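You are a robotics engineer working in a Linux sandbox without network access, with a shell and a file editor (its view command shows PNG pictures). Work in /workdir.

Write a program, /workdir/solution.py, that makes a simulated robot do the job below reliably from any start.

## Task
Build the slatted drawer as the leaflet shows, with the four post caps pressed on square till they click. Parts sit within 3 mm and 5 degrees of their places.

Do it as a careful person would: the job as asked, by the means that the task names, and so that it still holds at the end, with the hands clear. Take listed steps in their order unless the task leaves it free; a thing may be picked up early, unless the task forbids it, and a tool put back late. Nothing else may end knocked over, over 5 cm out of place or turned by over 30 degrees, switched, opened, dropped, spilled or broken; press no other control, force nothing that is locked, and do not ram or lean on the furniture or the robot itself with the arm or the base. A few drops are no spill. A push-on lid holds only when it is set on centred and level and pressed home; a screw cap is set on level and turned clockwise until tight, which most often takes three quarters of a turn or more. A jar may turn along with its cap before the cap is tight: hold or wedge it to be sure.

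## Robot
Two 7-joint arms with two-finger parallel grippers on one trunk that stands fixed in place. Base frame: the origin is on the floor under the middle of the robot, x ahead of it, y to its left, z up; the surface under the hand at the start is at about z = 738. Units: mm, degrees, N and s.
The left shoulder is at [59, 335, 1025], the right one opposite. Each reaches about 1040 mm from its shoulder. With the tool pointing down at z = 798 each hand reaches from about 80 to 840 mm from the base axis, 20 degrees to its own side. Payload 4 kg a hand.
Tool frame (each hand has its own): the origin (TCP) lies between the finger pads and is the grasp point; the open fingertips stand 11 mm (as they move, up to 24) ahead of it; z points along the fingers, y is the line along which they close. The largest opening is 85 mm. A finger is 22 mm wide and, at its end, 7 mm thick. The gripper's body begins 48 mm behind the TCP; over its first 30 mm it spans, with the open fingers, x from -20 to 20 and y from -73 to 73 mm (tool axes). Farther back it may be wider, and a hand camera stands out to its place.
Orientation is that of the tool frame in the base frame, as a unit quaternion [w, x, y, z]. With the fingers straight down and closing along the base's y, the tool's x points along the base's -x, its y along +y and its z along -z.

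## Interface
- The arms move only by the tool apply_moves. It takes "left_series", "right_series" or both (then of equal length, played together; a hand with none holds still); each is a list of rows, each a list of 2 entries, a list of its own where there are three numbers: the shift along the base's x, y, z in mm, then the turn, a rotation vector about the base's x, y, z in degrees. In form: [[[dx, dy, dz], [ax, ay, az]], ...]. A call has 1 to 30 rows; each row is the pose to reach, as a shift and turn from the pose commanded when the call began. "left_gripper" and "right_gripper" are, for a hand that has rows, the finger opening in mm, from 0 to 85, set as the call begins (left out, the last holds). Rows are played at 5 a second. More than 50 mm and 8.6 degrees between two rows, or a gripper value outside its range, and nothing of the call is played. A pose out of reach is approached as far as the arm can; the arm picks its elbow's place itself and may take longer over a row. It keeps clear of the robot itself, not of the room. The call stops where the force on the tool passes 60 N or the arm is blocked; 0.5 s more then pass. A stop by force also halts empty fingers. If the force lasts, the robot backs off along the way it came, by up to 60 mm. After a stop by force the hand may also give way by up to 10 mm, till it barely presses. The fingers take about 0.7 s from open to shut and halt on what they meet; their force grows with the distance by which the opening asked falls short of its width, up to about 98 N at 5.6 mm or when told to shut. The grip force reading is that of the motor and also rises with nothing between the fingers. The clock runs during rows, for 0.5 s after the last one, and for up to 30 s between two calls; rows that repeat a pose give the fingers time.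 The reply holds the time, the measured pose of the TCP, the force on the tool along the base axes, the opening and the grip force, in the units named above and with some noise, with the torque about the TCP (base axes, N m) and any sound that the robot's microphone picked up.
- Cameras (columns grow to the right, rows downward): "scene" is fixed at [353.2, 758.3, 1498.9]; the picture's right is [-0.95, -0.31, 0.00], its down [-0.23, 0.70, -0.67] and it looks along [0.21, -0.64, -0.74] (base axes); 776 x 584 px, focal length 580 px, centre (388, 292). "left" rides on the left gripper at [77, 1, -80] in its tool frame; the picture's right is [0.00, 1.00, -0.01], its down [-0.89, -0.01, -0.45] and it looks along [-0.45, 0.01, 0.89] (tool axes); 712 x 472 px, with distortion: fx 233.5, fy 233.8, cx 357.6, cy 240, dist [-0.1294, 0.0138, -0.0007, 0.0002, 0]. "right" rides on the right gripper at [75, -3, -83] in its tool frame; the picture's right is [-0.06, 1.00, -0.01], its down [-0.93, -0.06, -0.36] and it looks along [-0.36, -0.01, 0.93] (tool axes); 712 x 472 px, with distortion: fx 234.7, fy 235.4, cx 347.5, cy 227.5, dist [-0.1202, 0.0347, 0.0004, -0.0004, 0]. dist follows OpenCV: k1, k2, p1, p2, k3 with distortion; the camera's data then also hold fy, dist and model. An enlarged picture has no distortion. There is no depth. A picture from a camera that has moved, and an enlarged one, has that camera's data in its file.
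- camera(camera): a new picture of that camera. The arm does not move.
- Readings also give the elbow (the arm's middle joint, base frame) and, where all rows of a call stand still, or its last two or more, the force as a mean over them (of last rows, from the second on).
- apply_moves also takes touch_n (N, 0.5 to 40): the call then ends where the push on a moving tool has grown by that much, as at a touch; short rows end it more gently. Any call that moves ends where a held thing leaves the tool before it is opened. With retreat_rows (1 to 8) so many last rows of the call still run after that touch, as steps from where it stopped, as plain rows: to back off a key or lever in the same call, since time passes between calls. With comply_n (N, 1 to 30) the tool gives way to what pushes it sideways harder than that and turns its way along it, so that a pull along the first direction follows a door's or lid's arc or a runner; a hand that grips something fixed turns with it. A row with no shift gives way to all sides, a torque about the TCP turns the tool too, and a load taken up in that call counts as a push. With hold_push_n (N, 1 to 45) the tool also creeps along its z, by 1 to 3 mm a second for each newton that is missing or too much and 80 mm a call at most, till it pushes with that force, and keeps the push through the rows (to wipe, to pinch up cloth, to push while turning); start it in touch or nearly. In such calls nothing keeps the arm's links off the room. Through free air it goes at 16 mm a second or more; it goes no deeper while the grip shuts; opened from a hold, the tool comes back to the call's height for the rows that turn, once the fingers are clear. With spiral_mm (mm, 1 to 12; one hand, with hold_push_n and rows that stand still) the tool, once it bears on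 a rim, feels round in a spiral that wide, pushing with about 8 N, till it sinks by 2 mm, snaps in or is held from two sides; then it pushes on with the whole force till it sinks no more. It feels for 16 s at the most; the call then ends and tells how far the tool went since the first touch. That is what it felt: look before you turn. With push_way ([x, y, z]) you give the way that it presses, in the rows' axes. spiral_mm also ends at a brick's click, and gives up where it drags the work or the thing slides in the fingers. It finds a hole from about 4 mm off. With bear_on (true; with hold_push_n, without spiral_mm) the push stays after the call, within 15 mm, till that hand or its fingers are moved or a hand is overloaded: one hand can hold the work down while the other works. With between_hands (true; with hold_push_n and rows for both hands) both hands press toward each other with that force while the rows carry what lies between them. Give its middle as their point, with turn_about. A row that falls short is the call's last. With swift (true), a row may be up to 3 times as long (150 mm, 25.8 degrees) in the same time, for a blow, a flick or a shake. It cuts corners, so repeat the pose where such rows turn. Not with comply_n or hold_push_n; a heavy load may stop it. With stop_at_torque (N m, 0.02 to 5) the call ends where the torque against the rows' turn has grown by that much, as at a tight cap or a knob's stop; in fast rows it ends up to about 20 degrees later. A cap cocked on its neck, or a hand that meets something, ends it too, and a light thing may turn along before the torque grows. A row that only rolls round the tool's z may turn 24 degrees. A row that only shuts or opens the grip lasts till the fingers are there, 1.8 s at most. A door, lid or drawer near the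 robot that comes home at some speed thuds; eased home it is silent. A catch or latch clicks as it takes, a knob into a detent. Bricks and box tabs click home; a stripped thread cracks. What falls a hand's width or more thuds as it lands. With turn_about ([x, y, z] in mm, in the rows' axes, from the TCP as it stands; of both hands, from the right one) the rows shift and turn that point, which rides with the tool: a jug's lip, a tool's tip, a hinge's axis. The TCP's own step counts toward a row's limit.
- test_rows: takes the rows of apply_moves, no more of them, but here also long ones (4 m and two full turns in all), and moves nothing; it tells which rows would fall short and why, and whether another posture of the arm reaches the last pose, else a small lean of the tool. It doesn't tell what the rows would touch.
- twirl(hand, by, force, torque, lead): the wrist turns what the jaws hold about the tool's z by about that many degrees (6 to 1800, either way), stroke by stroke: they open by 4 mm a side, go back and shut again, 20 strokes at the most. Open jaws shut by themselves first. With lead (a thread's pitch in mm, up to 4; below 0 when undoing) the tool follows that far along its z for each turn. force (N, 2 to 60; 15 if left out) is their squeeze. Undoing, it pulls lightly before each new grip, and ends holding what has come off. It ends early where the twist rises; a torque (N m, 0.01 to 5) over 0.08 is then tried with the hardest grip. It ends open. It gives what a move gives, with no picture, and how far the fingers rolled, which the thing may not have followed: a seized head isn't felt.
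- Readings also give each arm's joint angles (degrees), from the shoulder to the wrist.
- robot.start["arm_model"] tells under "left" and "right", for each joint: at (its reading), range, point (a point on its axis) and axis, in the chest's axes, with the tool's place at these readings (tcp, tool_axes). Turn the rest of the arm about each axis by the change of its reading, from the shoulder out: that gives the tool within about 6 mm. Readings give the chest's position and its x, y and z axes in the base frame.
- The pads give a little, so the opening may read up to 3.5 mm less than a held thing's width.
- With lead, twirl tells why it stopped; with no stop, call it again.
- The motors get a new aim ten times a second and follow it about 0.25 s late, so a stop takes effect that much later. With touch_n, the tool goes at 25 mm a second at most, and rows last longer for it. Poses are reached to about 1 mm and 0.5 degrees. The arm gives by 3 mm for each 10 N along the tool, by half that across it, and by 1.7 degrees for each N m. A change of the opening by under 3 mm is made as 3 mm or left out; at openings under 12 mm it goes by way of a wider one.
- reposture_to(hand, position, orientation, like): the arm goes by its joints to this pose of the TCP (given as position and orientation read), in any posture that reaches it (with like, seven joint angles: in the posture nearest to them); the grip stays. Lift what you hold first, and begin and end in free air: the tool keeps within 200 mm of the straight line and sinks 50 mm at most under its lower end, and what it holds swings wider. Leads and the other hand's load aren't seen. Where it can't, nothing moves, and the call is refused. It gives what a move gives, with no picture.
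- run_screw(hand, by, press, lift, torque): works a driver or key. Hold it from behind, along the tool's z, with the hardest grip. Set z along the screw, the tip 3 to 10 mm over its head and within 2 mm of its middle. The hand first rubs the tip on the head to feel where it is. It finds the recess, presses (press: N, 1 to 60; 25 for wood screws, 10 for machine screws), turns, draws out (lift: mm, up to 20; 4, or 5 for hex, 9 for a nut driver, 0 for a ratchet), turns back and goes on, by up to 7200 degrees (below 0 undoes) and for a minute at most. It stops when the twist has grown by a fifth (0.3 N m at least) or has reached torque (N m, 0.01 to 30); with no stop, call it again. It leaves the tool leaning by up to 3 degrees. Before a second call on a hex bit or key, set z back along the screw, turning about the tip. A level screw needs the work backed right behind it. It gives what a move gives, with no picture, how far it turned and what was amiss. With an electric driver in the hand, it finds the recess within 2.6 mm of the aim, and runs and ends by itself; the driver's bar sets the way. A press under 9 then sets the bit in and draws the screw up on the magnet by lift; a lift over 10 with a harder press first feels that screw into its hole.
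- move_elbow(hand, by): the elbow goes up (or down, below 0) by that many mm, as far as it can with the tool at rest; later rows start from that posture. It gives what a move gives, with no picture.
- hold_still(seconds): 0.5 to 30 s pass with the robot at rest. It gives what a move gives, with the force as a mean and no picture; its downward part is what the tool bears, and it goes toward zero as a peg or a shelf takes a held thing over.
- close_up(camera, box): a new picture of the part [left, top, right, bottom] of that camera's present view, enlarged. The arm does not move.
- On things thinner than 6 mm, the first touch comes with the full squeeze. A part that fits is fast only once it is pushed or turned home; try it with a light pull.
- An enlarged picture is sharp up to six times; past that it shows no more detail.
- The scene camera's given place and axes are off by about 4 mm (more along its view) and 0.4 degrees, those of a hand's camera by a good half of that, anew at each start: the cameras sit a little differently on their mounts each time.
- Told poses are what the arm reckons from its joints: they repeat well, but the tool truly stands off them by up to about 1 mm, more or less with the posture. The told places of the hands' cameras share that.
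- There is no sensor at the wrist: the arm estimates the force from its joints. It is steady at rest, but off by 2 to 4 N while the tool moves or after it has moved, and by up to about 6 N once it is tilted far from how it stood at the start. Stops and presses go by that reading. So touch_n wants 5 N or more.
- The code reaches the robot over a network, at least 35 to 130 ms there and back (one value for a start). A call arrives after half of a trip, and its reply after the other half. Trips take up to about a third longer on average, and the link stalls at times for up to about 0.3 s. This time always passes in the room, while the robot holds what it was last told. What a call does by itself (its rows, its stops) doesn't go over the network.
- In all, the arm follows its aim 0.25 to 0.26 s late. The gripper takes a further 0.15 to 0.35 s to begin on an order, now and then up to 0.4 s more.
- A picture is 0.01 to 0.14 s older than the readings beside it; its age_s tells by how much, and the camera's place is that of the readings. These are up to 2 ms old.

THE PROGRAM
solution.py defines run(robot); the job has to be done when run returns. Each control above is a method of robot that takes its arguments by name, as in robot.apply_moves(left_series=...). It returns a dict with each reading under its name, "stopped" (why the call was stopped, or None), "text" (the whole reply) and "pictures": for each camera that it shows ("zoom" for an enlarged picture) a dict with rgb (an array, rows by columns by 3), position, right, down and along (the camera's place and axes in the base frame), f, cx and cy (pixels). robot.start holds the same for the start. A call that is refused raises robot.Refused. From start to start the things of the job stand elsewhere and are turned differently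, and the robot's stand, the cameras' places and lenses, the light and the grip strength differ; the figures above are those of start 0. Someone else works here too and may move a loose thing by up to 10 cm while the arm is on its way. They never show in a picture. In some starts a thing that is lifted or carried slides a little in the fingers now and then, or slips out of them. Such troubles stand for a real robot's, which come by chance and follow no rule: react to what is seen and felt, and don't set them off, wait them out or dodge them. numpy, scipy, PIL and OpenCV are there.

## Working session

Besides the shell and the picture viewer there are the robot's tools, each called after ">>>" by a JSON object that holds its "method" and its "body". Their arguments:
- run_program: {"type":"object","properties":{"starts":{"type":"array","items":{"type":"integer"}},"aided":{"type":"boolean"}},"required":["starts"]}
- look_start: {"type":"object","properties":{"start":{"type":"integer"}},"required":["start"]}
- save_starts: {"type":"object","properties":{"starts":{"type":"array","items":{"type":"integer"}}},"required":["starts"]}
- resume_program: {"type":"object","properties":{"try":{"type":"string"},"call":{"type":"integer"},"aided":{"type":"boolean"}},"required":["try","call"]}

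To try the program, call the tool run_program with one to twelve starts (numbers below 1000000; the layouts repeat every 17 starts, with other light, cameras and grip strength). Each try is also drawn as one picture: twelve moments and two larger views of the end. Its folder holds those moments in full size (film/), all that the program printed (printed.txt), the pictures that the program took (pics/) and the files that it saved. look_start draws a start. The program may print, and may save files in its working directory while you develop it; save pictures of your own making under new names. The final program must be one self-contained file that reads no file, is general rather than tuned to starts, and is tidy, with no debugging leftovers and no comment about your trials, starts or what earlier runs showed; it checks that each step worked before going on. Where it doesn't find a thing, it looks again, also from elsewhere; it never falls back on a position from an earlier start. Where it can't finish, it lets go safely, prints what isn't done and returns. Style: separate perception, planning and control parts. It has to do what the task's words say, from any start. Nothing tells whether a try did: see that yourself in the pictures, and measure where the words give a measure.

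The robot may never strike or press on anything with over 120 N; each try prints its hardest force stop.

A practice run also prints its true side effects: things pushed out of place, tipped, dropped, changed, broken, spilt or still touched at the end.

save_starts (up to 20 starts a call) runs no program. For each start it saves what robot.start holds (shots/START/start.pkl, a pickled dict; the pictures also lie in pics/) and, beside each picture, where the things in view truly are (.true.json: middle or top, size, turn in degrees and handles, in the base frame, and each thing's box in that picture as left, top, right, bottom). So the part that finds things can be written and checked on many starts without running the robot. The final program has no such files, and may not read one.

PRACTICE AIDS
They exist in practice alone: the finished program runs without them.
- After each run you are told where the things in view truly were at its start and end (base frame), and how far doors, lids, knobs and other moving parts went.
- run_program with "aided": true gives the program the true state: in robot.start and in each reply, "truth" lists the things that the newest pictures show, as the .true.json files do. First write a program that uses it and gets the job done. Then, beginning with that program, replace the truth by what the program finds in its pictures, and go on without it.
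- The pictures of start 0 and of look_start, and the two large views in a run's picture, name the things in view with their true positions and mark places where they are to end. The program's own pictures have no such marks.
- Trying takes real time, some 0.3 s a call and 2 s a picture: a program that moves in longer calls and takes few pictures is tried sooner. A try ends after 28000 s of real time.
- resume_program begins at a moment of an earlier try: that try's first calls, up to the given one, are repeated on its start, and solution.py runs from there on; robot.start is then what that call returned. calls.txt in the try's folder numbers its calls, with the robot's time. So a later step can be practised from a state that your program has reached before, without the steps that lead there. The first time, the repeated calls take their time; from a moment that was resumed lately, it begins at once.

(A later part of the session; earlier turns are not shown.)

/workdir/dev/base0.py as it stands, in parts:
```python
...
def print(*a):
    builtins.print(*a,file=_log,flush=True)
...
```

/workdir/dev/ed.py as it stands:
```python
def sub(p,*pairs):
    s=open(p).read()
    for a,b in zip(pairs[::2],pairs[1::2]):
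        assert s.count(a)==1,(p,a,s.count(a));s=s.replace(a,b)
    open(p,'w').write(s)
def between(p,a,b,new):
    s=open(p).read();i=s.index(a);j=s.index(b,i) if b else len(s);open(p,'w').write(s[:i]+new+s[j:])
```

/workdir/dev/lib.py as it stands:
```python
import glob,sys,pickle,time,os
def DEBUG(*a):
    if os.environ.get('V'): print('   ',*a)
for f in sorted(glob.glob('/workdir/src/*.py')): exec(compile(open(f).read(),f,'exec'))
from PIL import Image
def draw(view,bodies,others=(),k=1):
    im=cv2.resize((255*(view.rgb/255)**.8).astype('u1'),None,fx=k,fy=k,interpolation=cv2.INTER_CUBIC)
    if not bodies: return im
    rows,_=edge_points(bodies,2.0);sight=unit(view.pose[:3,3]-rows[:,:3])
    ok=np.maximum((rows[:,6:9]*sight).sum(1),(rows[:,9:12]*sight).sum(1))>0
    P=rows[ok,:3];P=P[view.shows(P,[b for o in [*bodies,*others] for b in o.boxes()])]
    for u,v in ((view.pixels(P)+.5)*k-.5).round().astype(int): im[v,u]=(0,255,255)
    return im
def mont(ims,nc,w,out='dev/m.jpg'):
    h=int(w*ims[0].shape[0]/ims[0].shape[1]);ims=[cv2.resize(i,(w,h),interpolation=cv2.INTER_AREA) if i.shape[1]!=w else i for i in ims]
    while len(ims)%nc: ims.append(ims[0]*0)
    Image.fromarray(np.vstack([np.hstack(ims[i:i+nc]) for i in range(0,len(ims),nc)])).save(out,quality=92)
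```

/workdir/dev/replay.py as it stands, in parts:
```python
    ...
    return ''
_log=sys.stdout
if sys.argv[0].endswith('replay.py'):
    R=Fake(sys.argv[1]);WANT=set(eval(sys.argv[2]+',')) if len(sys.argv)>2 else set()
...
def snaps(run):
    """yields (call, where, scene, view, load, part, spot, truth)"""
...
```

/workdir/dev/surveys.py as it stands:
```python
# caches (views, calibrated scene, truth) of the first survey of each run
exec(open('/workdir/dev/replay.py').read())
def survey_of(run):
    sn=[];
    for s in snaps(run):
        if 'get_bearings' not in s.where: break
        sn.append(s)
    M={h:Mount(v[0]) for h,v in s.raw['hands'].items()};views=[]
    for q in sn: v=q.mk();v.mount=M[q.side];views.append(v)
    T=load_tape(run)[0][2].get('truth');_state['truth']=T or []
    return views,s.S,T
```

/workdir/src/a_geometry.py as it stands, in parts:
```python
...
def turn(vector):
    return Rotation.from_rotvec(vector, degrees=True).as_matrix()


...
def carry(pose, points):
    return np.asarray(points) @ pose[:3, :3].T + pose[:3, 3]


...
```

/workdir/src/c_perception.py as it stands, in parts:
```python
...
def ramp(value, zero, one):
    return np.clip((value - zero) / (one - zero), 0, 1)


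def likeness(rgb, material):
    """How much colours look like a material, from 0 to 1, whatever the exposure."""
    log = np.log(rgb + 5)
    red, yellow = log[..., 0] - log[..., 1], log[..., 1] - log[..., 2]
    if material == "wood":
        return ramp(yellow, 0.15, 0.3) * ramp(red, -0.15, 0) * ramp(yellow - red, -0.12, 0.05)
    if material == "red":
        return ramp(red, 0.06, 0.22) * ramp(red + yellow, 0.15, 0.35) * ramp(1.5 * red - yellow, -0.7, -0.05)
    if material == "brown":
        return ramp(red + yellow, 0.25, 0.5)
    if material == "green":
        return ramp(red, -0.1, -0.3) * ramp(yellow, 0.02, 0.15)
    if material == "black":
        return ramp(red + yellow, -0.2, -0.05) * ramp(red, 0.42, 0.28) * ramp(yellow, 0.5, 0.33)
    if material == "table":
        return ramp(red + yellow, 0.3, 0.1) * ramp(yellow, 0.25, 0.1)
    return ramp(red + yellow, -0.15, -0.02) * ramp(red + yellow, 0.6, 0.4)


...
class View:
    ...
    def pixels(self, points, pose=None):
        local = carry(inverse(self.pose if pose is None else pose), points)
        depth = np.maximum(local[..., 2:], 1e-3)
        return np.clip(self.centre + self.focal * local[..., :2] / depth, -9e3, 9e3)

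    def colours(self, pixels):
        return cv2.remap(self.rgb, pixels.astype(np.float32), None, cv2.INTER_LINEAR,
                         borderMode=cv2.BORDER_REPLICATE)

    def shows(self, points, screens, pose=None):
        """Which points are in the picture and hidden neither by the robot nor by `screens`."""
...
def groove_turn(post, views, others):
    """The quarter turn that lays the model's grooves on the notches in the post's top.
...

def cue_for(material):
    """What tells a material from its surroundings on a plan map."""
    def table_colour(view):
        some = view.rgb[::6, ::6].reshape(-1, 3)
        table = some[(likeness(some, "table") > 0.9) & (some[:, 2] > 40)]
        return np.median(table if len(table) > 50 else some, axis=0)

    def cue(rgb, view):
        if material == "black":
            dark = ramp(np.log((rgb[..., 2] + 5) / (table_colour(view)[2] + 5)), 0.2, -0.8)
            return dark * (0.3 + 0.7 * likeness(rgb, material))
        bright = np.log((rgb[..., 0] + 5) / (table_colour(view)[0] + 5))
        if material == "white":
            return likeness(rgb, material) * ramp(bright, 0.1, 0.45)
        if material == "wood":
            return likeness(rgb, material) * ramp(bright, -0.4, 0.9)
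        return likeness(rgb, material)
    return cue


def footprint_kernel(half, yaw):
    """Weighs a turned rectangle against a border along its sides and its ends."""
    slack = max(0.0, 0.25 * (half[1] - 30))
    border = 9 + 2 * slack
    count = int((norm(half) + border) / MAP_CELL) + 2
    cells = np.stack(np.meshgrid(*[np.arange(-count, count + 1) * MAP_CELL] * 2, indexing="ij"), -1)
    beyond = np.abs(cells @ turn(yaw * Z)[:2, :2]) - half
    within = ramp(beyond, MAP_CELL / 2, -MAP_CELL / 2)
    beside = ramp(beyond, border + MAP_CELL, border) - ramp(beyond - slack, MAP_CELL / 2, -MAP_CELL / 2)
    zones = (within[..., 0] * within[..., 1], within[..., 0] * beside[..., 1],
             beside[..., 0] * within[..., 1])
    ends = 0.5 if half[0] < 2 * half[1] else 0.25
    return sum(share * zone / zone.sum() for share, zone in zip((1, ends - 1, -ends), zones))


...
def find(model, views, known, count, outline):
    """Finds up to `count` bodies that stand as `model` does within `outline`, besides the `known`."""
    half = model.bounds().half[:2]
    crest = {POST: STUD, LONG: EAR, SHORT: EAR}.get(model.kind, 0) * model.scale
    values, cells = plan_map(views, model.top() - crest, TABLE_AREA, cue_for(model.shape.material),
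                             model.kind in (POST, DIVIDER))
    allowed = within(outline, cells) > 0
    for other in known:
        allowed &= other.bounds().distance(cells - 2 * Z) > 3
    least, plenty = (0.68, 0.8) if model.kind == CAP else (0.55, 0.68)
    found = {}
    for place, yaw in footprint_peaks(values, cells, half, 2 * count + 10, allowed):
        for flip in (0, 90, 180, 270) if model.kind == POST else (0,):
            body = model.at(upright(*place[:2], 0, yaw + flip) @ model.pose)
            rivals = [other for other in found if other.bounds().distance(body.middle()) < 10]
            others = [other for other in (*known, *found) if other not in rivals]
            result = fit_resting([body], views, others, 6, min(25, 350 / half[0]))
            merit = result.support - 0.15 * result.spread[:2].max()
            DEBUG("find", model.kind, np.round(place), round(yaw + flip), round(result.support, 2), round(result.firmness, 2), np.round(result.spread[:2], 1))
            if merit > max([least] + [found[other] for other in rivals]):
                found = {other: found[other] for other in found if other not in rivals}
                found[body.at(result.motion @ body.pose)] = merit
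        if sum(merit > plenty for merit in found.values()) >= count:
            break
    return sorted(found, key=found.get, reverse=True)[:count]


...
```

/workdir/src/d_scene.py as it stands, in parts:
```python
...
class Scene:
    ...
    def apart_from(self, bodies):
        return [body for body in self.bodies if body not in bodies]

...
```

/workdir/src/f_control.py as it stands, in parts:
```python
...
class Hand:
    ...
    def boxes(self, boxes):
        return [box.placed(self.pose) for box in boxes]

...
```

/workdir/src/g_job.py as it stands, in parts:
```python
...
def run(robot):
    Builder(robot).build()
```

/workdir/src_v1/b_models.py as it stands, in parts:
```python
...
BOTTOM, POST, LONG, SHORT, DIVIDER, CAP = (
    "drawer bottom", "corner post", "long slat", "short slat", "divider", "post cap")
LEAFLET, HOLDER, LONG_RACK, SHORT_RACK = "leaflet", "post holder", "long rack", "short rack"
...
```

```bash
cd /workdir && python3 - <<'E'
exec(open('dev/ed.py').read())
sub('dev/replay.py',"_log=sys.stdout\n","_log=sys.stdout if os.environ.get('V') or sys.argv[0].endswith('replay.py') else open(os.devnull,'w')\n")
between('src/c_perception.py','def cue_for(material):','def footprint_kernel','''def cue_for(material):
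    """What tells a material from its surroundings on a plan map."""
    def cue(rgb, view):
        some = view.rgb[::6, ::6].reshape(-1, 3)
        table = some[(likeness(some, "table") > 0.9) & (some[:, 2] > 40)]
        ratio = np.log((rgb + 5) / (np.median(table if len(table) > 50 else some, axis=0) + 5))
        red, blue = ratio[..., 0], ratio[..., 2]
        if material == "black":
            return likeness(rgb, "drab") * (ramp(blue, 0.8, -1) + ramp(red - blue, 0, 0.6)) / 2
        if material == "white":
            return likeness(rgb, material) * ramp(red, 0.1, 0.45)
        if material == "wood":
            return likeness(rgb, material) * ramp(red, -0.4, 0.9)
        return likeness(rgb, material)
    return cue


''')
sub('src/c_perception.py','''    if material == "black":
        return ramp(red + yellow, -0.2, -0.05) * ramp(red, 0.42, 0.28) * ramp(yellow, 0.5, 0.33)
''','''    if material == "drab":
        return ramp(red, 0.42, 0.28) * ramp(yellow, 0.5, 0.33)
    if material == "black":
        return ramp(red + yellow, -0.2, -0.05) * likeness(rgb, "drab")
''','half, 2 * count + 10, allowed','half, 30 if model.kind == CAP else 2 * count + 10, allowed')
E
time OMP_NUM_THREADS=1 python3 dev/t11.py '[0,1,2]' '011*' 2>&1 | tail -20
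```

```text
011_start9 1 [0.93 1.06 0.93] n=16 nobase=0 bad=['corner post', 'corner post', 'corner post', 'corner post', 'post cap'] finds=116 fix=[1.92, 1.88] xmin=286 22s
011_start9 2 [1.49 1.54 1.66] n=19 nobase=0 bad=['long slat', 'long slat'] finds=69 fix=[1.84, 1.57, 1.89] xmin=170 18s
done 12
real	4m23.168s
user	8m26.127s
sys	0m10.778s
```

```bash
cd /workdir && cat > dev/t13.py <<'E'
exec(open('/workdir/dev/surveys.py').read())
from multiprocessing import Pool
def one(run):
    views,S,T=survey_of(run)
    for s in snaps(run):
        if 'get_bearings' not in s.where: S=s.S;break
    out=[]
    for m in dict.fromkeys(v.mount for v in views):
        vs=[v for v in views if v.mount is m];row=[]
        def col(P,q=50):
            C=[]
            for v in vs:
                ok=v.shows(P,[b for o in S.bodies if o.kind!=LEAFLET for b in o.boxes()])
                if ok.any(): C.append(v.colours(v.pixels(P[ok])[None])[0])
            if not C: return '      --      '
            C=np.vstack(C);l=np.log(C+5);return '%5.2f %5.2f %3d'%(np.median(l[:,0]-l[:,1]),np.median(l[:,1]-l[:,2]),np.median(C[:,0]))
        g=lambda k,pts:np.vstack([carry(b.pose,np.array(pts,float)*b.scale) for b in S.bodies if b.kind==k] or [np.zeros((1,3))])
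        row=[col(g(LEAFLET,[(5,y,0) for y in range(-180,180,20)])),col(g(BOTTOM,[(x,y,0) for x in (-80,-40,40,80) for y in (-40,0,40)])),
             col(np.array([np.add(t['centre'],(x,y,20)) for t in T if t['name']==POST for x,y in [turn(a*Z)[:2,0]*14.5 for a in t['yaw']+np.arange(4)*90]])),
             col(g(LONG,[(x,0,41.2) for x in (-60,0,60)])),col(g(DIVIDER,[(x,y,65) for x in (-40,0,40) for y in (-4,4)])),col(g(CAP,[(5,5,14),(-5,-5,14)]))]
        out.append(run[9:].ljust(3)+' | '.join(row))
    return '\n'.join(out)
print('paper, bottom, post, slat, divider, cap')
with Pool(2) as P:
    for l in P.imap(one,[r[5:] for p in sys.argv[1:] for r in sorted(glob.glob('runs/'+p))]): print(l)
E
OMP_NUM_THREADS=1 python3 dev/t13.py '011*'
```

```text
paper, bottom, post, slat, divider, cap
0  -0.01  0.13 173 |  0.21  0.56 173 |  0.35  0.18  28 |  0.25  0.62 178 | -0.78  0.78  31 |  0.06  0.15  63
0  -0.06  0.12 163 |  0.16  0.54 171 |  0.48  0.49  56 |       --       |       --       | -0.00  0.13  67
1   0.05  0.09 144 |  0.20  0.56 160 |  0.36  0.50  81 |  0.19  0.74 149 | -0.75  0.51  25 |  0.09  0.14  74
1   0.07  0.11 161 |  0.24  0.60 171 |  0.45  0.50  57 |       --       |       --       |  0.12  0.18  79
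10  0.08  0.06 147 |  0.23  0.39 184 |       --       |  0.30  0.68 182 | -0.86  0.73  21 |  0.13  0.09  63
10  0.07  0.05 155 |  0.24  0.39 193 |  0.51  0.27  88 |       --       |       --       |  0.16  0.12  27
13  0.06  0.03 202 |  0.24  0.38 221 |  0.39  0.21   9 |  0.23  0.55 215 | -0.55  0.47  36 |  0.20  0.14  44
13  0.05  0.01 193 |  0.22  0.36 215 |  0.50  0.32  51 |       --       |       --       |  0.14  0.08  76
2   0.02  0.13 174 |  0.18  0.35 204 |  0.43  0.44  87 |  0.22  0.89 201 | -0.71  0.78  23 |  0.14  0.18  41
2   0.04  0.15 182 |  0.21  0.40 192 |  0.65  0.22  59 |  0.25  1.15 209 |       --       |  0.15  0.21  43
3   0.01  0.11 180 |  0.19  0.44 211 |  0.60  0.38  33 |  0.19  0.85 187 | -0.87  0.70  33 |  0.11  0.16  59
3   0.04  0.15 206 |  0.22  0.49 242 |  0.60  0.52  99 |  0.22  1.06 210 |       --       |  0.15  0.22  64
4   0.07  0.12 156 |  0.21  0.40 213 |       --       |  0.29  0.66 192 | -0.69  0.82  20 |  0.12  0.21  85
4   0.06  0.10 165 |  0.19  0.39 228 |  0.56  0.48  41 |  0.29  0.87 214 |       --       |  0.10  0.23  87
5   0.07  0.10 192 |  0.18  0.42 215 |  0.57  0.30  37 |  0.26  0.59 222 | -0.65  0.78  26 |  0.22  0.21  39
5   0.04  0.08 180 |  0.16  0.40 202 |  0.49  0.22  49 |  0.27  0.77 230 |       --       |  0.12  0.13  73
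6   0.08  0.14 172 |  0.25  0.54 186 |  0.52  0.29  19 |  0.28  0.58 208 | -0.63  0.52  48 |  0.09  0.17  92
6   0.07  0.11 217 |  0.23  0.50 225 |  0.57  0.40  74 |  0.29  0.63 234 |       --       |  0.09  0.15 104
7   0.21  0.12 178 |  0.42  0.54 205 |  0.67  0.70  90 |  0.48  0.71 219 | -0.63  0.78  35 |  0.28  0.17  85
7   0.15  0.08 126 |  0.35  0.50 150 |  0.71  0.65  58 |  0.44  0.78 165 |       --       |  0.21  0.12  57
8   0.01  0.02 156 |  0.11  0.42 184 |  0.41  0.22  16 |  0.20  0.73 167 | -0.62  0.35  26 |  0.04  0.03  81
8   0.04  0.02 134 |  0.15  0.45 153 |  0.52  0.27  32 |  0.24  1.06 144 |       --       |  0.08  0.06  51
9   0.03  0.11 185 |  0.06  0.38 229 |       --       |  0.11  0.50 242 | -0.60  0.69  50 |  0.10  0.37  81
9   0.02  0.11 200 |  0.06  0.38 238 |  0.37  0.57 103 |       --       |       --       |  0.05  0.24 128
```

```bash
cd /workdir && cat dev/x1.py dev/x2.py; grep -l spiral runs/*/calls.txt; grep -A14 "TRANSFER corner post" runs/011_start2/log.txt | cut -c1-220 | tail -50
```

```text
_seen = {}
_insert = Builder.insert
def _aimed(self, hand, spot, first):
    there = hand.load.at(spot.pose).bounds()
    view = hand.look(np.vstack([carry(hand.pose, hand.load.bounds().corners()), Box(there.pose, there.half + (45, 45, 0)).corners()]))
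    keep = hand.load.pose; self.measure_load(hand, view); hand.load.pose = keep
    self.scene.track(spot.base, [view], [hand.load.at(view.tool @ hand.load.pose)])
    return spot.pose @ inverse(hand.load.pose)
def seated_look(self, hand, spot):
    view = hand.look(); keep = [(b, b.pose) for b in self.scene.bodies]
    self.scene.track(spot.base, [view], [hand.load.at(view.tool @ hand.load.pose)])
    DEBUG('  SEATED in-hand error', np.round((inverse(hand.pose) @ spot.pose)[:3, 3] - hand.load.pose[:3, 3], 1))
    for b, p in keep: b.pose = p
def insert(self, hand, spot):
    n = _seen[spot.kind] = _seen.get(spot.kind, 0) + 1
    self.travel(hand, raised(spot.pose, clear_height(spot)) @ inverse(hand.load.pose))
    trials = {POST: [[(1, 0), (-1, 0), (0, 1), (0, -1)], [(2, 0), (-2, 0), (0, 2), (0, -2)], [(3, 0), (0, -3)], []], SHORT: [[(1.2, 0), (-1.2, 0), (0, 1.2), (0, -1.2)], [(0, 2.2), (0, -2.2), (2.4, 0), (-2.4, 0)], [], []],
              LONG: [[(0, 1.2), (0, -1.2)], [(0, 2.5), (2.4, 0)], [], []], DIVIDER: [[], [(0, 1.2), (1.2, 0)]], CAP: [[], [], [], []]}[spot.kind][min(n, 4) - 1]
    for dx, dy in trials + [(0, 0)]:
        seated = _aimed(self, hand, spot, True)
        seated = shifted(seated, dx * unit(seated[:3, 0] * (X + Y)) + dy * seated[:3, 1])
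        hand.follow([raised(seated, clear_height(spot) - HOVER + 5)])
        def st(tag):
            d = hand.pose[:3, 3] - seated[:3, 3]
            DEBUG('  TRY', spot.kind, (dx, dy), tag, 'short', round(d[2], 1), np.round(seated[:3, :2].T @ (d * (X + Y)), 1), hand.reading('ft_force'), hand.reading('moment'))
            return d[2] < 4
        hand.feel(raised(seated, -4), 6, 3)
        if not st('6N') and spot.kind != CAP:
            hand.feel(raised(seated, -4), 16 if spot.kind in (POST, DIVIDER) else 9, 2)
            if not st('more'):
                hand.play([hand.aim] * 5, hold_push_n=8, spiral_mm=4, push_way=[0, 0, -1]); hand.aim = hand.pose
                if not st('spiral'):
                    hand.feel(raised(hand.aim, seated[2, 3] - 4 - hand.aim[2, 3]), 6, 3); st('after')
        if (dx, dy) != (0, 0): hand.follow([raised(hand.aim, seated[2, 3] - hand.aim[2, 3] + clear_height(spot))])
    seated_look(self, hand, spot)
Builder.insert = insert

def _build(self):
    rng = np.random.default_rng(0)
    for hand, (x, y, spin) in ((self.hands[0], (450, 200, 30)), (self.hands[0], (600, 120, -80)), (self.hands[1], (380, -250, 60))):
        self.go(hand, tool_pose((x, y, 1010), spin), 10)
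        cmd = hand.aim.copy()
        def mv(d, n=1, tail=1, **kw):
            nonlocal cmd
            rows = [[(np.array(d, float) * (k + 1) / n).tolist(), [0, 0, 0]] for k in range(n)]
            hand.reply = self.robot.apply_moves(**{hand.side + '_series': rows + rows[-1:] * tail}, **kw)
            cmd = shifted(cmd, d)
            return '(%5.2f %5.2f %5.2f |%5.2f %5.2f %5.2f)' % (*(hand.pose[:3, 3] - cmd[:3, 3]), *turn_vector(hand.pose[:3, :3] @ cmd[:3, :3].T))
        for rep in range(3):
            DEBUG(hand.side, 'down', *[mv((0, 0, -5), 2) for _ in range(4)])
            DEBUG(hand.side, 'hold', *[mv((0, 0, 0), 2) for _ in range(2)], mv((0, 0, 0), 12))
            DEBUG(hand.side, 'side', *[mv(d, 2) for d in ((0.6, 0, -2), (0, 0.6, -2), (-0.6, 0, -2), (0, -0.6, -2))])
            DEBUG(hand.side, 'feel', *[mv((0, 0, -6), 3, touch_n=8) for _ in range(3)])
            DEBUG(hand.side, 'up  ', mv((0, 0, 23), 2), mv((0, 0, 23), 2))
        hand.aim = cmd
Builder.build = _build
 57  103.2 TRANSFER corner post left tilt -10 cost 2.3 seat [116.  71.   0.]
 60  127.5   track post holder 0.95 0.9 [-0.2 0.6 0.4 | 0.1 -0.1 -0.1] [0.2 0.1 0.3] 
 60  127.5   pinpoint corner post 0.95 0.94 [0.0 -0.4 -0.0 | 0.0 0.0 -0.0] [0.1 0.2] err(0.0 0.7 0.0, 0.3 tilt 0)
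 63  133.5   gripped corner post 27.6 27.6 60.9
 66  140.9   load corner post 0.96 [-0.3 0.1 0.9 | 0.2 -0.2 0.0] [0.2 0.3 0.2]  err(-1.1 0.4 0.6, -0.0 tilt 0)
 66  140.9   track drawer bottom 0.96 0.95 [-1.1 -0.1 -0.6 | -0.0 -0.0 -0.1] [0.1 0.2 0.2] 
 68  144.6   sunk corner post (0, 0) 6 N, to -1.9 of 4 [-0.1 -0. ] [-0.2, 1.4, 0.7]
 71  147.6   track drawer bottom 0.91 0.82 [-0.5 -0.3 -0.8 | 0.1 -0.0 0.1] [0.1 0.2 0.2] 
 71  147.6   placed corner post 0.96 0.96 [0.2 -0.5 -2.2 | -0.5 -0.1 -0.3] err(-1.3 -1.0 0.4, 0.1 tilt 0)
 71  147.6 TRANSFER corner post left tilt 0 cost 0.8 seat [-116.  -71.    0.]
 73  152.1   track post holder 0.97 0.92 [0.1 -0.2 0.5 | 0.1 -0.1 0.1] [0.2 0.1 0.3] 
 73  152.1   pinpoint corner post 0.97 0.97 [-0.0 -0.0 -0.0 | 0.0 0.0 -0.2] [0.1 0.2] err(0.4 0.9 -0.1, 0.2 tilt 0)
 76  158.0   gripped corner post 27.9 27.6 60.4
 79  165.2   load corner post 0.98 [-0.1 0.2 1.0 | -0.0 0.0 0.0] [0.2 0.5 0.1]  err(-0.7 0.4 1.3, -0.1 tilt 1)
 79  165.2   track drawer bottom 0.99 0.99 [1.7 -0.4 -0.9 | -0.0 0.0 -0.1] [0.2 0.1 0.2] 
 81  168.1   sunk corner post (0, 0) 6 N, to 11.5 of 4 [-0.4 -0.1] [-0.5, -1.5, 1.1]
 82  169.6   sunk corner post (0, 0) 14 N, to 11.4 of 4 [-0.3 -0.1] [-0.5, -2.0, -0.1]
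 84  171.4   load corner post 0.98 [-0.2 -0.3 0.1 | 0.1 -0.3 -0.0] [0.2 0.5 0.1]  err(-0.7 0.2 1.6, -0.2 tilt 0)
 84  171.4   track drawer bottom 0.98 0.98 [-0.0 0.2 -1.1 | -0.0 0.0 -0.0] [0.2 0.1 0.3] 
 86  174.3   sunk corner post (1.4, 0) 6 N, to 13.4 of 4 [-0.1  0.2] [-0.2, -0.8, 0.6]
 87  175.8   sunk corner post (1.4, 0) 14 N, to 13.4 of 4 [0.1 0.4] [-0.2, -0.5, 0.3]
 89  177.4   load corner post 0.95 [-0.1 0.0 0.0 | 0.0 -0.1 0.0] [0.2 0.5 0.1]  err(-0.8 0.2 0.7, 0.2 tilt 0)
 89  177.4   track drawer bottom 0.97 0.95 [0.1 0.0 -1.0 | -0.0 0.0 -0.0] [0.2 0.1 0.3] 
 91  180.3   sunk corner post (-1.4, 0) 6 N, to 11.4 of 4 [-0.2 -0.1] [0.2, 0.1, -1.4]
--
105  197.9 TRANSFER corner post left tilt 0 cost 0.8 seat [116. -71.   0.]
107  202.5   track post holder 0.99 0.96 [0.3 -0.1 0.4 | -0.1 -0.1 -0.1] [0.2 0.1 0.2] 
107  202.5   pinpoint corner post 0.98 0.98 [-0.0 0.0 -0.0 | -0.0 -0.0 0.1] [0.1 0.2] err(-0.1 0.4 -0.4, -0.3 tilt 0)
110  208.4   gripped corner post 27.6 27.6 60.4
114  218.7   load corner post 0.96 [-0.0 0.4 1.0 | -0.1 -0.0 0.0] [0.2 0.5 0.1]  err(-1.4 0.8 1.3, -0.4 tilt 0)
114  218.7   track drawer bottom 0.78 0.7 [-0.0 1.2 -1.2 | 0.0 0.1 -0.2] [0.1 0.2 0.2] 
116  221.4   sunk corner post (0, 0) 6 N, to 12.9 of 4 [ 0.3 -0.2] [0.9, -0.1, 0.2]
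117  222.8   sunk corner post (0, 0) 14 N, to 11.9 of 4 [-0.1 -0. ] [0.8, 0.0, 0.4]
119  224.6   load corner post 0.99 [-0.0 -0.3 0.5 | 0.1 -0.1 -0.0] [0.2 0.4 0.1]  err(-0.6 0.8 1.2, 0.6 tilt 0)
119  224.6   track drawer bottom 0.79 0.65 [-0.1 0.2 -1.2 | 0.0 0.1 0.2] [0.1 0.2 0.2] 
121  227.3   sunk corner post (1.4, 0) 6 N, to 13.0 of 4 [0.2 0.4] [0.5, -0.5, 0.7]
122  228.7   sunk corner post (1.4, 0) 14 N, to 13.0 of 4 [-0.1  0.5] [0.1, -0.9, 1.4]
124  230.5   load corner post 0.95 [0.1 -0.0 0.0 | -0.0 0.1 -0.0] [0.2 0.4 0.1]  err(-0.5 0.6 1.4, 0.0 tilt 1)
124  230.5   track drawer bottom 0.79 0.66 [0.5 0.3 -1.0 | 0.0 0.1 0.1] [0.1 0.3 0.3] 
126  233.3   sunk corner post (-1.4, 0) 6 N, to 11.1 of 4 [ 0.  -0.4] [0.5, -1.5, -0.3]
```

```bash
cd /workdir && grep -h -B1 -A1 "spiral" runs/00*/log.txt runs/00*/printed.txt | cut -c1-260 | head -50; sed -n '/ 91  180.3/,/105  197.9/p' runs/011_start2/log.txt | grep sunk | cut -c1-120
```

```text
 77  156.9    ! apply_moves the left tool went since the first touch: [0.9, 0.2, -0.1]
 77  156.9   TRY corner post (0, 1) spiral short 4.1 [-0.9  1.6] [-3.3, 3.8, 8.3] [0.07, 0.14, 0.11]
 78  158.1   TRY corner post (0, 1) after short 4.0 [-0.8  1.5] [-1.8, 0.7, 0.5] [-0.12, -0.09, 0.13]
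--
 84  180.8    ! apply_moves the left tool went since the first touch: [0.5, 0.4, -0.1]
 84  180.8   TRY corner post (0, -1) spiral short 4.4 [-0.5  1.4] [-0.5, 3.2, 7.7] [-0.06, 0.02, -0.02]
 85  181.9   TRY corner post (0, -1) after short 4.4 [-0.7  0.8] [0.5, 1.9, 1.1] [-0.16, 0.04, 0.02]
--
 91  204.4    ! apply_moves the left tool went since the first touch: [0.8, 0.1, 0.0]
 91  204.4   TRY corner post (0, 0) spiral short 4.2 [-1.8  0.7] [-2.2, 0.6, 9.4] [0.27, 0.19, 0.05]
 92  205.6   TRY corner post (0, 0) after short 4.2 [-2.   0.4] [0.4, -0.3, 1.6] [0.34, 0.13, 0.05]
--
112  239.1    ! apply_moves the left tool went since the first touch: [2.0, 1.7, -13.1] / stopped in row 5 (left hand): it sank and bears again, or is held from two sides; the commanded pose is now the measured one
112  239.1   TRY corner post (-2, 0) spiral short 2.3 [ 3.2 -0.6] [2.1, -0.6, 1.7] [-0.07, 0.22, -0.06]
114  240.3   load corner post 0.94 [-0.1 -0.1 3.2 | -0.1 -0.5 0.0] [0.7 0.1 0.8 0.2 0.5 0.3]  err(-0.4 0.0 3.0, 0.4 tilt 0)
--
140  293.9    ! apply_moves the left tool went since the first touch: [0.2, -0.2, 0.0]
140  293.9   TRY corner post (3, 0) spiral short 12.1 [0.8 1.2] [0.5, -0.8, 10.2] [-0.23, 0.24, 0.02]
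141  295.2   TRY corner post (3, 0) after short 12.0 [ 1.3 -0.6] [1.6, -0.2, 2.5] [-0.13, 0.2, 0.01]
--
147  307.5    ! apply_moves the left tool went since the first touch: [-1.8, -3.2, -13.1] / stopped in row 5 (left hand): it sank and bears again, or is held from two sides; the commanded pose is now the measured one
147  307.5   TRY corner post (0, -3) spiral short -0.8 [-2.   1.7] [0.9, 0.3, 1.7] [-0.15, 0.22, 0.07]
149  308.6   load corner post 0.98 [-0.4 0.3 0.3 | 0.0 -0.3 0.0] [0.7 0.2 0.9 0.2 0.4 0.3]  err(-0.2 0.4 -0.5, 0.3 tilt 0)
--
153  316.6    ! apply_moves the left tool went since the first touch: [0.3, 0.9, -11.7] / stopped in row 5 (left hand): it sank and bears again, or is held from two sides; the commanded pose is now the measured one
153  316.6   TRY corner post (0, 0) spiral short -1.3 [ 0.3 -0.4] [-1.6, 0.2, 0.6] [-0.08, -0.28, 0.07]
154  316.6   track drawer bottom 0.94 [0.2 0.2 -0.5 | 0.0 0.0 0.1] [0.2 0.1 0.2] 
--
212  448.0    ! apply_moves the left tool went since the first touch: [0.7, 0.5, -1.6]
212  448.0   TRY long slat (0, 2.5) spiral short 18.4 [-0.6 -1.3] [-1.2, -1.7, 7.0] [-0.41, -0.05, 0.02]
213  449.1   TRY long slat (0, 2.5) after short 18.2 [-1.3 -0.5] [-0.8, -0.9, 1.4] [-0.02, -0.06, -0.06]
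--
220  477.1    ! apply_moves the left tool went since the first touch: [0.3, 1.7, -1.6]
220  477.1   TRY long slat (2.4, 0) spiral short 16.8 [-2.6 -0.4] [-1.7, 0.6, 11.6] [-0.57, 0.41, 0.06]
221  478.4   TRY long slat (2.4, 0) after short 16.0 [-2.4 -0. ] [0.6, -0.7, 0.5] [-0.09, 0.28, 0.04]
--
228  506.9    ! apply_moves the left tool went since the first touch: [-3.5, -5.6, -1.5]
228  506.9   TRY long slat (0, 0) spiral short 14.1 [4.1 3.9] [5.0, 0.1, 5.5] [-0.31, 0.02, 0.28]
229  508.0   TRY long slat (0, 0) after short 13.2 [3.5 3.7] [3.5, -0.1, -1.2] [0.08, 0.39, 0.09]
--
249  541.3   TRY short slat (-1.2, 0) more short 85.4 [1.1 0.3] [1.0, 0.0, -0.7] [0.05, 0.18, 0.02]
250  553.9   TRY short slat (-1.2, 0) spiral short 5.5 [ 0.6 -0.5] [3.4, -0.6, 1.0] [0.06, 0.21, 0.28]
251  555.3   TRY short slat (-1.2, 0) after short 1.5 [ 0.2 -0.1] [1.5, -0.8, 2.7] [0.04, 0.27, 0.21]
--
257  582.0    ! apply_moves the left tool went since the first touch: [1.7, 2.3, -80.7]
257  582.0   TRY short slat (0, 1.2) spiral short 5.4 [ 2.3 -0.9] [-0.4, -2.3, 1.8] [0.33, -0.04, 0.03]
258  583.5   TRY short slat (0, 1.2) after short 2.5 [ 2.2 -1. ] [-1.8, -0.4, 1.3] [0.06, -0.24, -0.06]
--
284  645.6    ! apply_moves the left tool went since the first touch: [-0.1, -0.2, -0.4]
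284  645.6   TRY short slat (0, 2.2) spiral short 85.6 [0.4 1.3] [-0.8, 1.2, 11.0] [-0.04, 0.45, 0.01]
 91  180.3   sunk corner post (-1.4, 0) 6 N, to 11.4 of 4 [-0.2 -0.1] [0.2, 0.1, -1.4]
 92  181.8   sunk corner post (-1.4, 0) 14 N, to 10.9 of 4 [-0.3 -0.2] [-1.2, 0.0, -1.2]
 96  186.3   sunk corner post (0, 1.4) 6 N, to 12.1 of 4 [-0.  -0.4] [1.0, 0.5, 1.0]
 97  187.8   sunk corner post (0, 1.4) 14 N, to 12.0 of 4 [-0.1 -0.5] [0.9, -0.2, 0.9]
101  192.6   sunk corner post (0, -1.4) 6 N, to 11.0 of 4 [-1.1  0.5] [0.3, -1.0, -0.9]
102  195.0   sunk corner post (0, -1.4) 14 N, to -1.5 of 4 [-0. -0.] [-0.5, -0.1, 0.5]
```

```bash
cd /workdir && cat > dev/t14.py <<'E'
exec(open('/workdir/dev/replay.py').read())
from multiprocessing import Pool
def one(run):
    out={'seize':[], 'transfer':[]}
    for s in snaps(run):
        if s.part and s.part.kind==POST and s.where[0] in out:
            v=s.mk();(s.S.pinpoint if s.where[0]=='seize' else s.S.track)(s.part,[v])
            a,m=groove_turn(s.part,[v],s.S.apart_from([s.part]));out[s.where[0]].append('%s%.2f'%('!%d:'%a if a else '',m))
    return run,*out['seize'],'|',*out['transfer']
with Pool(2) as P:
    for l in P.imap(one,[r[5:] for p in sys.argv[1:] for r in sorted(glob.glob('runs/'+p))]): print(*l)
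E
OMP_NUM_THREADS=1 python3 dev/t14.py '011*'; for k in "corner post" "long slat" "short slat" divider "post cap"; do echo -n "$k: "; grep -h "sunk $k (0, 0)" runs/011*/log.txt | grep -E "of (4|5.5) " | sed 's/.*to \([-0-9.]*\) of.*/\1/' | sort -n | tr '\n' ' '; echo; done
```

```text
011_start0 0.37 0.82 0.85 0.82 | 0.84 !90:0.04 0.14 0.18
011_start1 0.64 0.90 0.57 0.64 0.65 | 0.87 0.57 0.68 0.60
011_start10 0.42 0.82 0.64 0.74 | 0.24 0.32 0.51 0.43
011_start13 0.49 0.89 0.83 0.67 | 0.86 0.80 0.56 0.63
011_start2 0.90 0.82 0.85 | 0.60 0.37
011_start3 0.59 0.47 0.87 0.87 | 0.28 0.52 0.01 0.00
011_start4 0.83 0.76 0.80 0.89 | 0.36 0.80 0.10 0.23
011_start5 0.70 0.89 0.31 0.65 | !90:0.12 0.60 !270:0.12
011_start6 0.63 0.58 0.76 0.75 | 0.75 0.84 0.24 0.39
011_start7 0.86 0.79 0.61 0.77 | 0.05 0.75 0.88 0.71
011_start8 0.65 0.83 0.54 0.39 | 0.87 0.79 0.85 0.73
011_start9 0.50 0.54 | 0.76
corner post: -2.7 -2.4 -2.0 -1.9 -1.7 -1.7 -1.7 -1.6 -1.3 -1.2 -1.2 -1.2 -1.1 -1.1 -1.0 -1.0 -1.0 -0.9 -0.9 -0.8 -0.8 -0.8 -0.8 -0.7 -0.7 -0.7 -0.6 -0.6 -0.5 -0.2 -0.1 -0.1 0.1 9.2 10.0 10.1 10.2 10.2 10.2 10.4 10.4 10.7 10.9 10.9 11.0 11.1 11.2 11.3 11.3 11.4 11.5 11.6 11.7 11.7 11.9 11.9 12.1 12.9 
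long slat: -4.1 -3.0 -2.5 -2.2 -2.2 -1.7 -1.3 -1.3 -1.0 -0.6 -0.4 0.0 0.1 0.2 0.3 0.5 1.0 1.0 1.6 1.9 2.0 2.2 2.3 3.2 3.2 4.0 4.1 19.4 19.4 
short slat: -5.7 -1.6 -1.4 -1.0 -1.0 -0.7 -0.6 -0.4 -0.3 -0.2 -0.2 -0.1 0.1 0.1 0.1 0.3 0.3 0.3 0.5 0.5 0.5 0.5 0.6 0.6 0.8 1.0 1.2 1.3 1.8 
divider: -4.5 -3.4 -0.7 -0.7 -0.4 -0.3 -0.3 -0.1 0.0 0.3 0.3 0.3 
post cap: -0.1 0.0 0.0 0.2 0.2 0.5 0.5 0.6 0.6 0.6 0.7 0.8 0.8 0.8 1.0 1.1 1.5 1.5 1.7 1.9 
```

```bash
cd /workdir && for r in runs/011_start*; do echo -n "${r##*_} "; grep "alone" $r/log.txt | awk '{printf "%s ",$4}'; grep -h " calibration [01]" $r/log.txt | awk '{print "| "$6}'; done; grep -h -B7 -A3 "left the tool" runs/011*/log.txt | cut -c1-200; for r in runs/011_start*; do tail -1 $r/log.txt | cut -c1-40; done | head -4
```

```text
start0 1.0 1.0 1.0 1.0 1.0 1.0 0.91 0.95 0.88 0.91 0.91 0.95 0.9 0.91 0.94 | 0.95
start1 0.9 0.87 1.0 0.99 0.93 0.94 0.88 0.93 0.92 0.95 0.92 0.92 | 0.93
start10 0.84 0.99 1.0 1.0 0.95 1.0 0.88 0.94 0.94 0.92 0.95 0.96 0.9 0.94 | 0.95
start13 0.86 0.99 0.95 0.9 0.99 1.0 0.88 0.95 0.92 0.93 0.95 0.96 0.89 0.94 | 0.93
start2 0.99 0.98 0.93 0.86 0.97 0.81 0.91 0.93 0.92 0.91 0.9 0.95 0.88 0.93 | 0.91
start3 0.91 1.0 1.0 0.92 0.99 0.99 0.93 0.89 0.96 0.91 0.92 0.91 0.91 0.9 | 0.94
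start4 1.0 0.81 1.0 1.0 0.81 0.75 0.94 0.96 0.95 0.94 0.89 0.94 0.94 0.92 | 0.94
start5 0.99 0.99 1.0 0.99 0.99 0.99 0.92 0.95 0.92 0.93 0.92 0.94 0.87 0.93 | 0.95
start6 0.99 0.99 0.99 0.99 0.99 1.0 0.99 0.98 0.92 0.92 0.95 0.88 0.93 0.88 0.94 0.92 | 0.95
start7 0.98 0.97 1.0 1.0 0.95 1.0 0.93 0.96 0.92 0.93 0.91 0.94 0.88 0.92 | 0.95
start8 0.98 1.0 1.0 0.99 0.95 0.89 0.92 0.96 0.95 0.93 0.92 0.93 0.9 0.89 | 0.95
start9 0.93 0.99 1.0 1.0 0.96 0.88 0.93 0.92 0.9 0.94 0.95 0.89 0.93 | 0.94
102  194.2   sunk corner post (-1.4, 0) 6 N, to -1.3 of 4 [ 0.3 -0.5] [1.1, 1.0, 0.7]
105  197.3   track drawer bottom 0.96 0.95 [0.6 0.3 -0.6 | -0.1 -0.0 0.2] [0.1 0.1 0.2] 
105  197.3   placed corner post 0.97 0.92 [0.5 -0.1 -1.5 | -0.8 -0.2 -0.4] err(0.3 -0.7 1.0, 0.3 tilt 0)
105  197.3 TRANSFER corner post left tilt 0 cost 0.8 seat [-116.   71.    0.]
107  200.2   track post holder 0.97 0.97 [0.2 -0.6 1.7 | -0.2 0.0 0.1] [0.1 0.1 0.3] 
107  200.2   pinpoint corner post 0.89 0.68 [0.0 0.2 -0.0 | -0.0 0.0 0.1] [0.1 0.2] err(0.4 -0.1 1.4, -0.2 tilt 0)
110  205.9   gripped corner post 24.4 24.3 46.8
111  207.6    ! apply_moves stopped in row 7 (left hand): the held thing left the tool; the commanded pose is now the measured one
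111  207.6 TROUBLE a corner post slipped out of the left hand
144  244.8   track drawer bottom 0.91 0.9 [0.3 0.8 -1.4 | -0.0 -0.1 -0.2] [0.1 0.2 0.2] 
144  244.8   track post holder 0.91 0.89 [0.7 -0.3 -1.1 | -0.1 -0.0 0.0] [0.1 0.1 0.3] 
--
 66  131.4   sunk corner post (0, 0) 6 N, to -1.7 of 4 [ 0.3 -0.5] [1.3, 1.3, 2.5]
 69  134.4   track drawer bottom 0.83 0.79 [0.3 0.3 -0.4 | -0.0 0.2 0.0] [0.1 0.2 0.3] 
 69  134.4   placed corner post 0.96 0.96 [-0.2 0.6 -1.7 | 0.3 0.9 -0.1] err(0.3 1.4 1.3, -0.3 tilt 0)
 69  134.4 TRANSFER corner post right tilt 0 cost 0.8 seat [-116.  -71.    0.]
 72  143.5   track post holder 0.93 0.83 [-0.9 -0.9 0.3 | 0.0 0.1 0.2] [0.1 0.1 0.2] 
 72  143.5   pinpoint corner post 0.95 0.95 [-0.1 0.9 0.0 | 0.0 0.0 -0.6] [0.1 0.2] err(-0.1 0.6 0.4, -0.5 tilt 0)
 75  149.9   gripped corner post 25.6 25.7 30.2
 77  153.7    ! apply_moves stopped in row 5 (right hand): the held thing left the tool; the commanded pose is now the measured one
 78  155.0 TROUBLE a corner post slipped out of the right hand
111  194.0   track drawer bottom 0.93 0.91 [-0.2 -0.0 -0.4 | 0.1 0.1 0.2] [0.1 0.1 0.2] 
111  194.0   track post holder 0.92 0.91 [0.8 -0.6 0.0 | -0.3 0.1 -0.1] [0.2 0.2 0.3] 
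377  718.5 END cpu 38 n=15 worst shift 2
392  703.3 END cpu 41 n=15 worst shift 2
346  640.8 END cpu 34 n=15 worst shift 3
314  593.5 END cpu 38 n=15 worst shift 1
```

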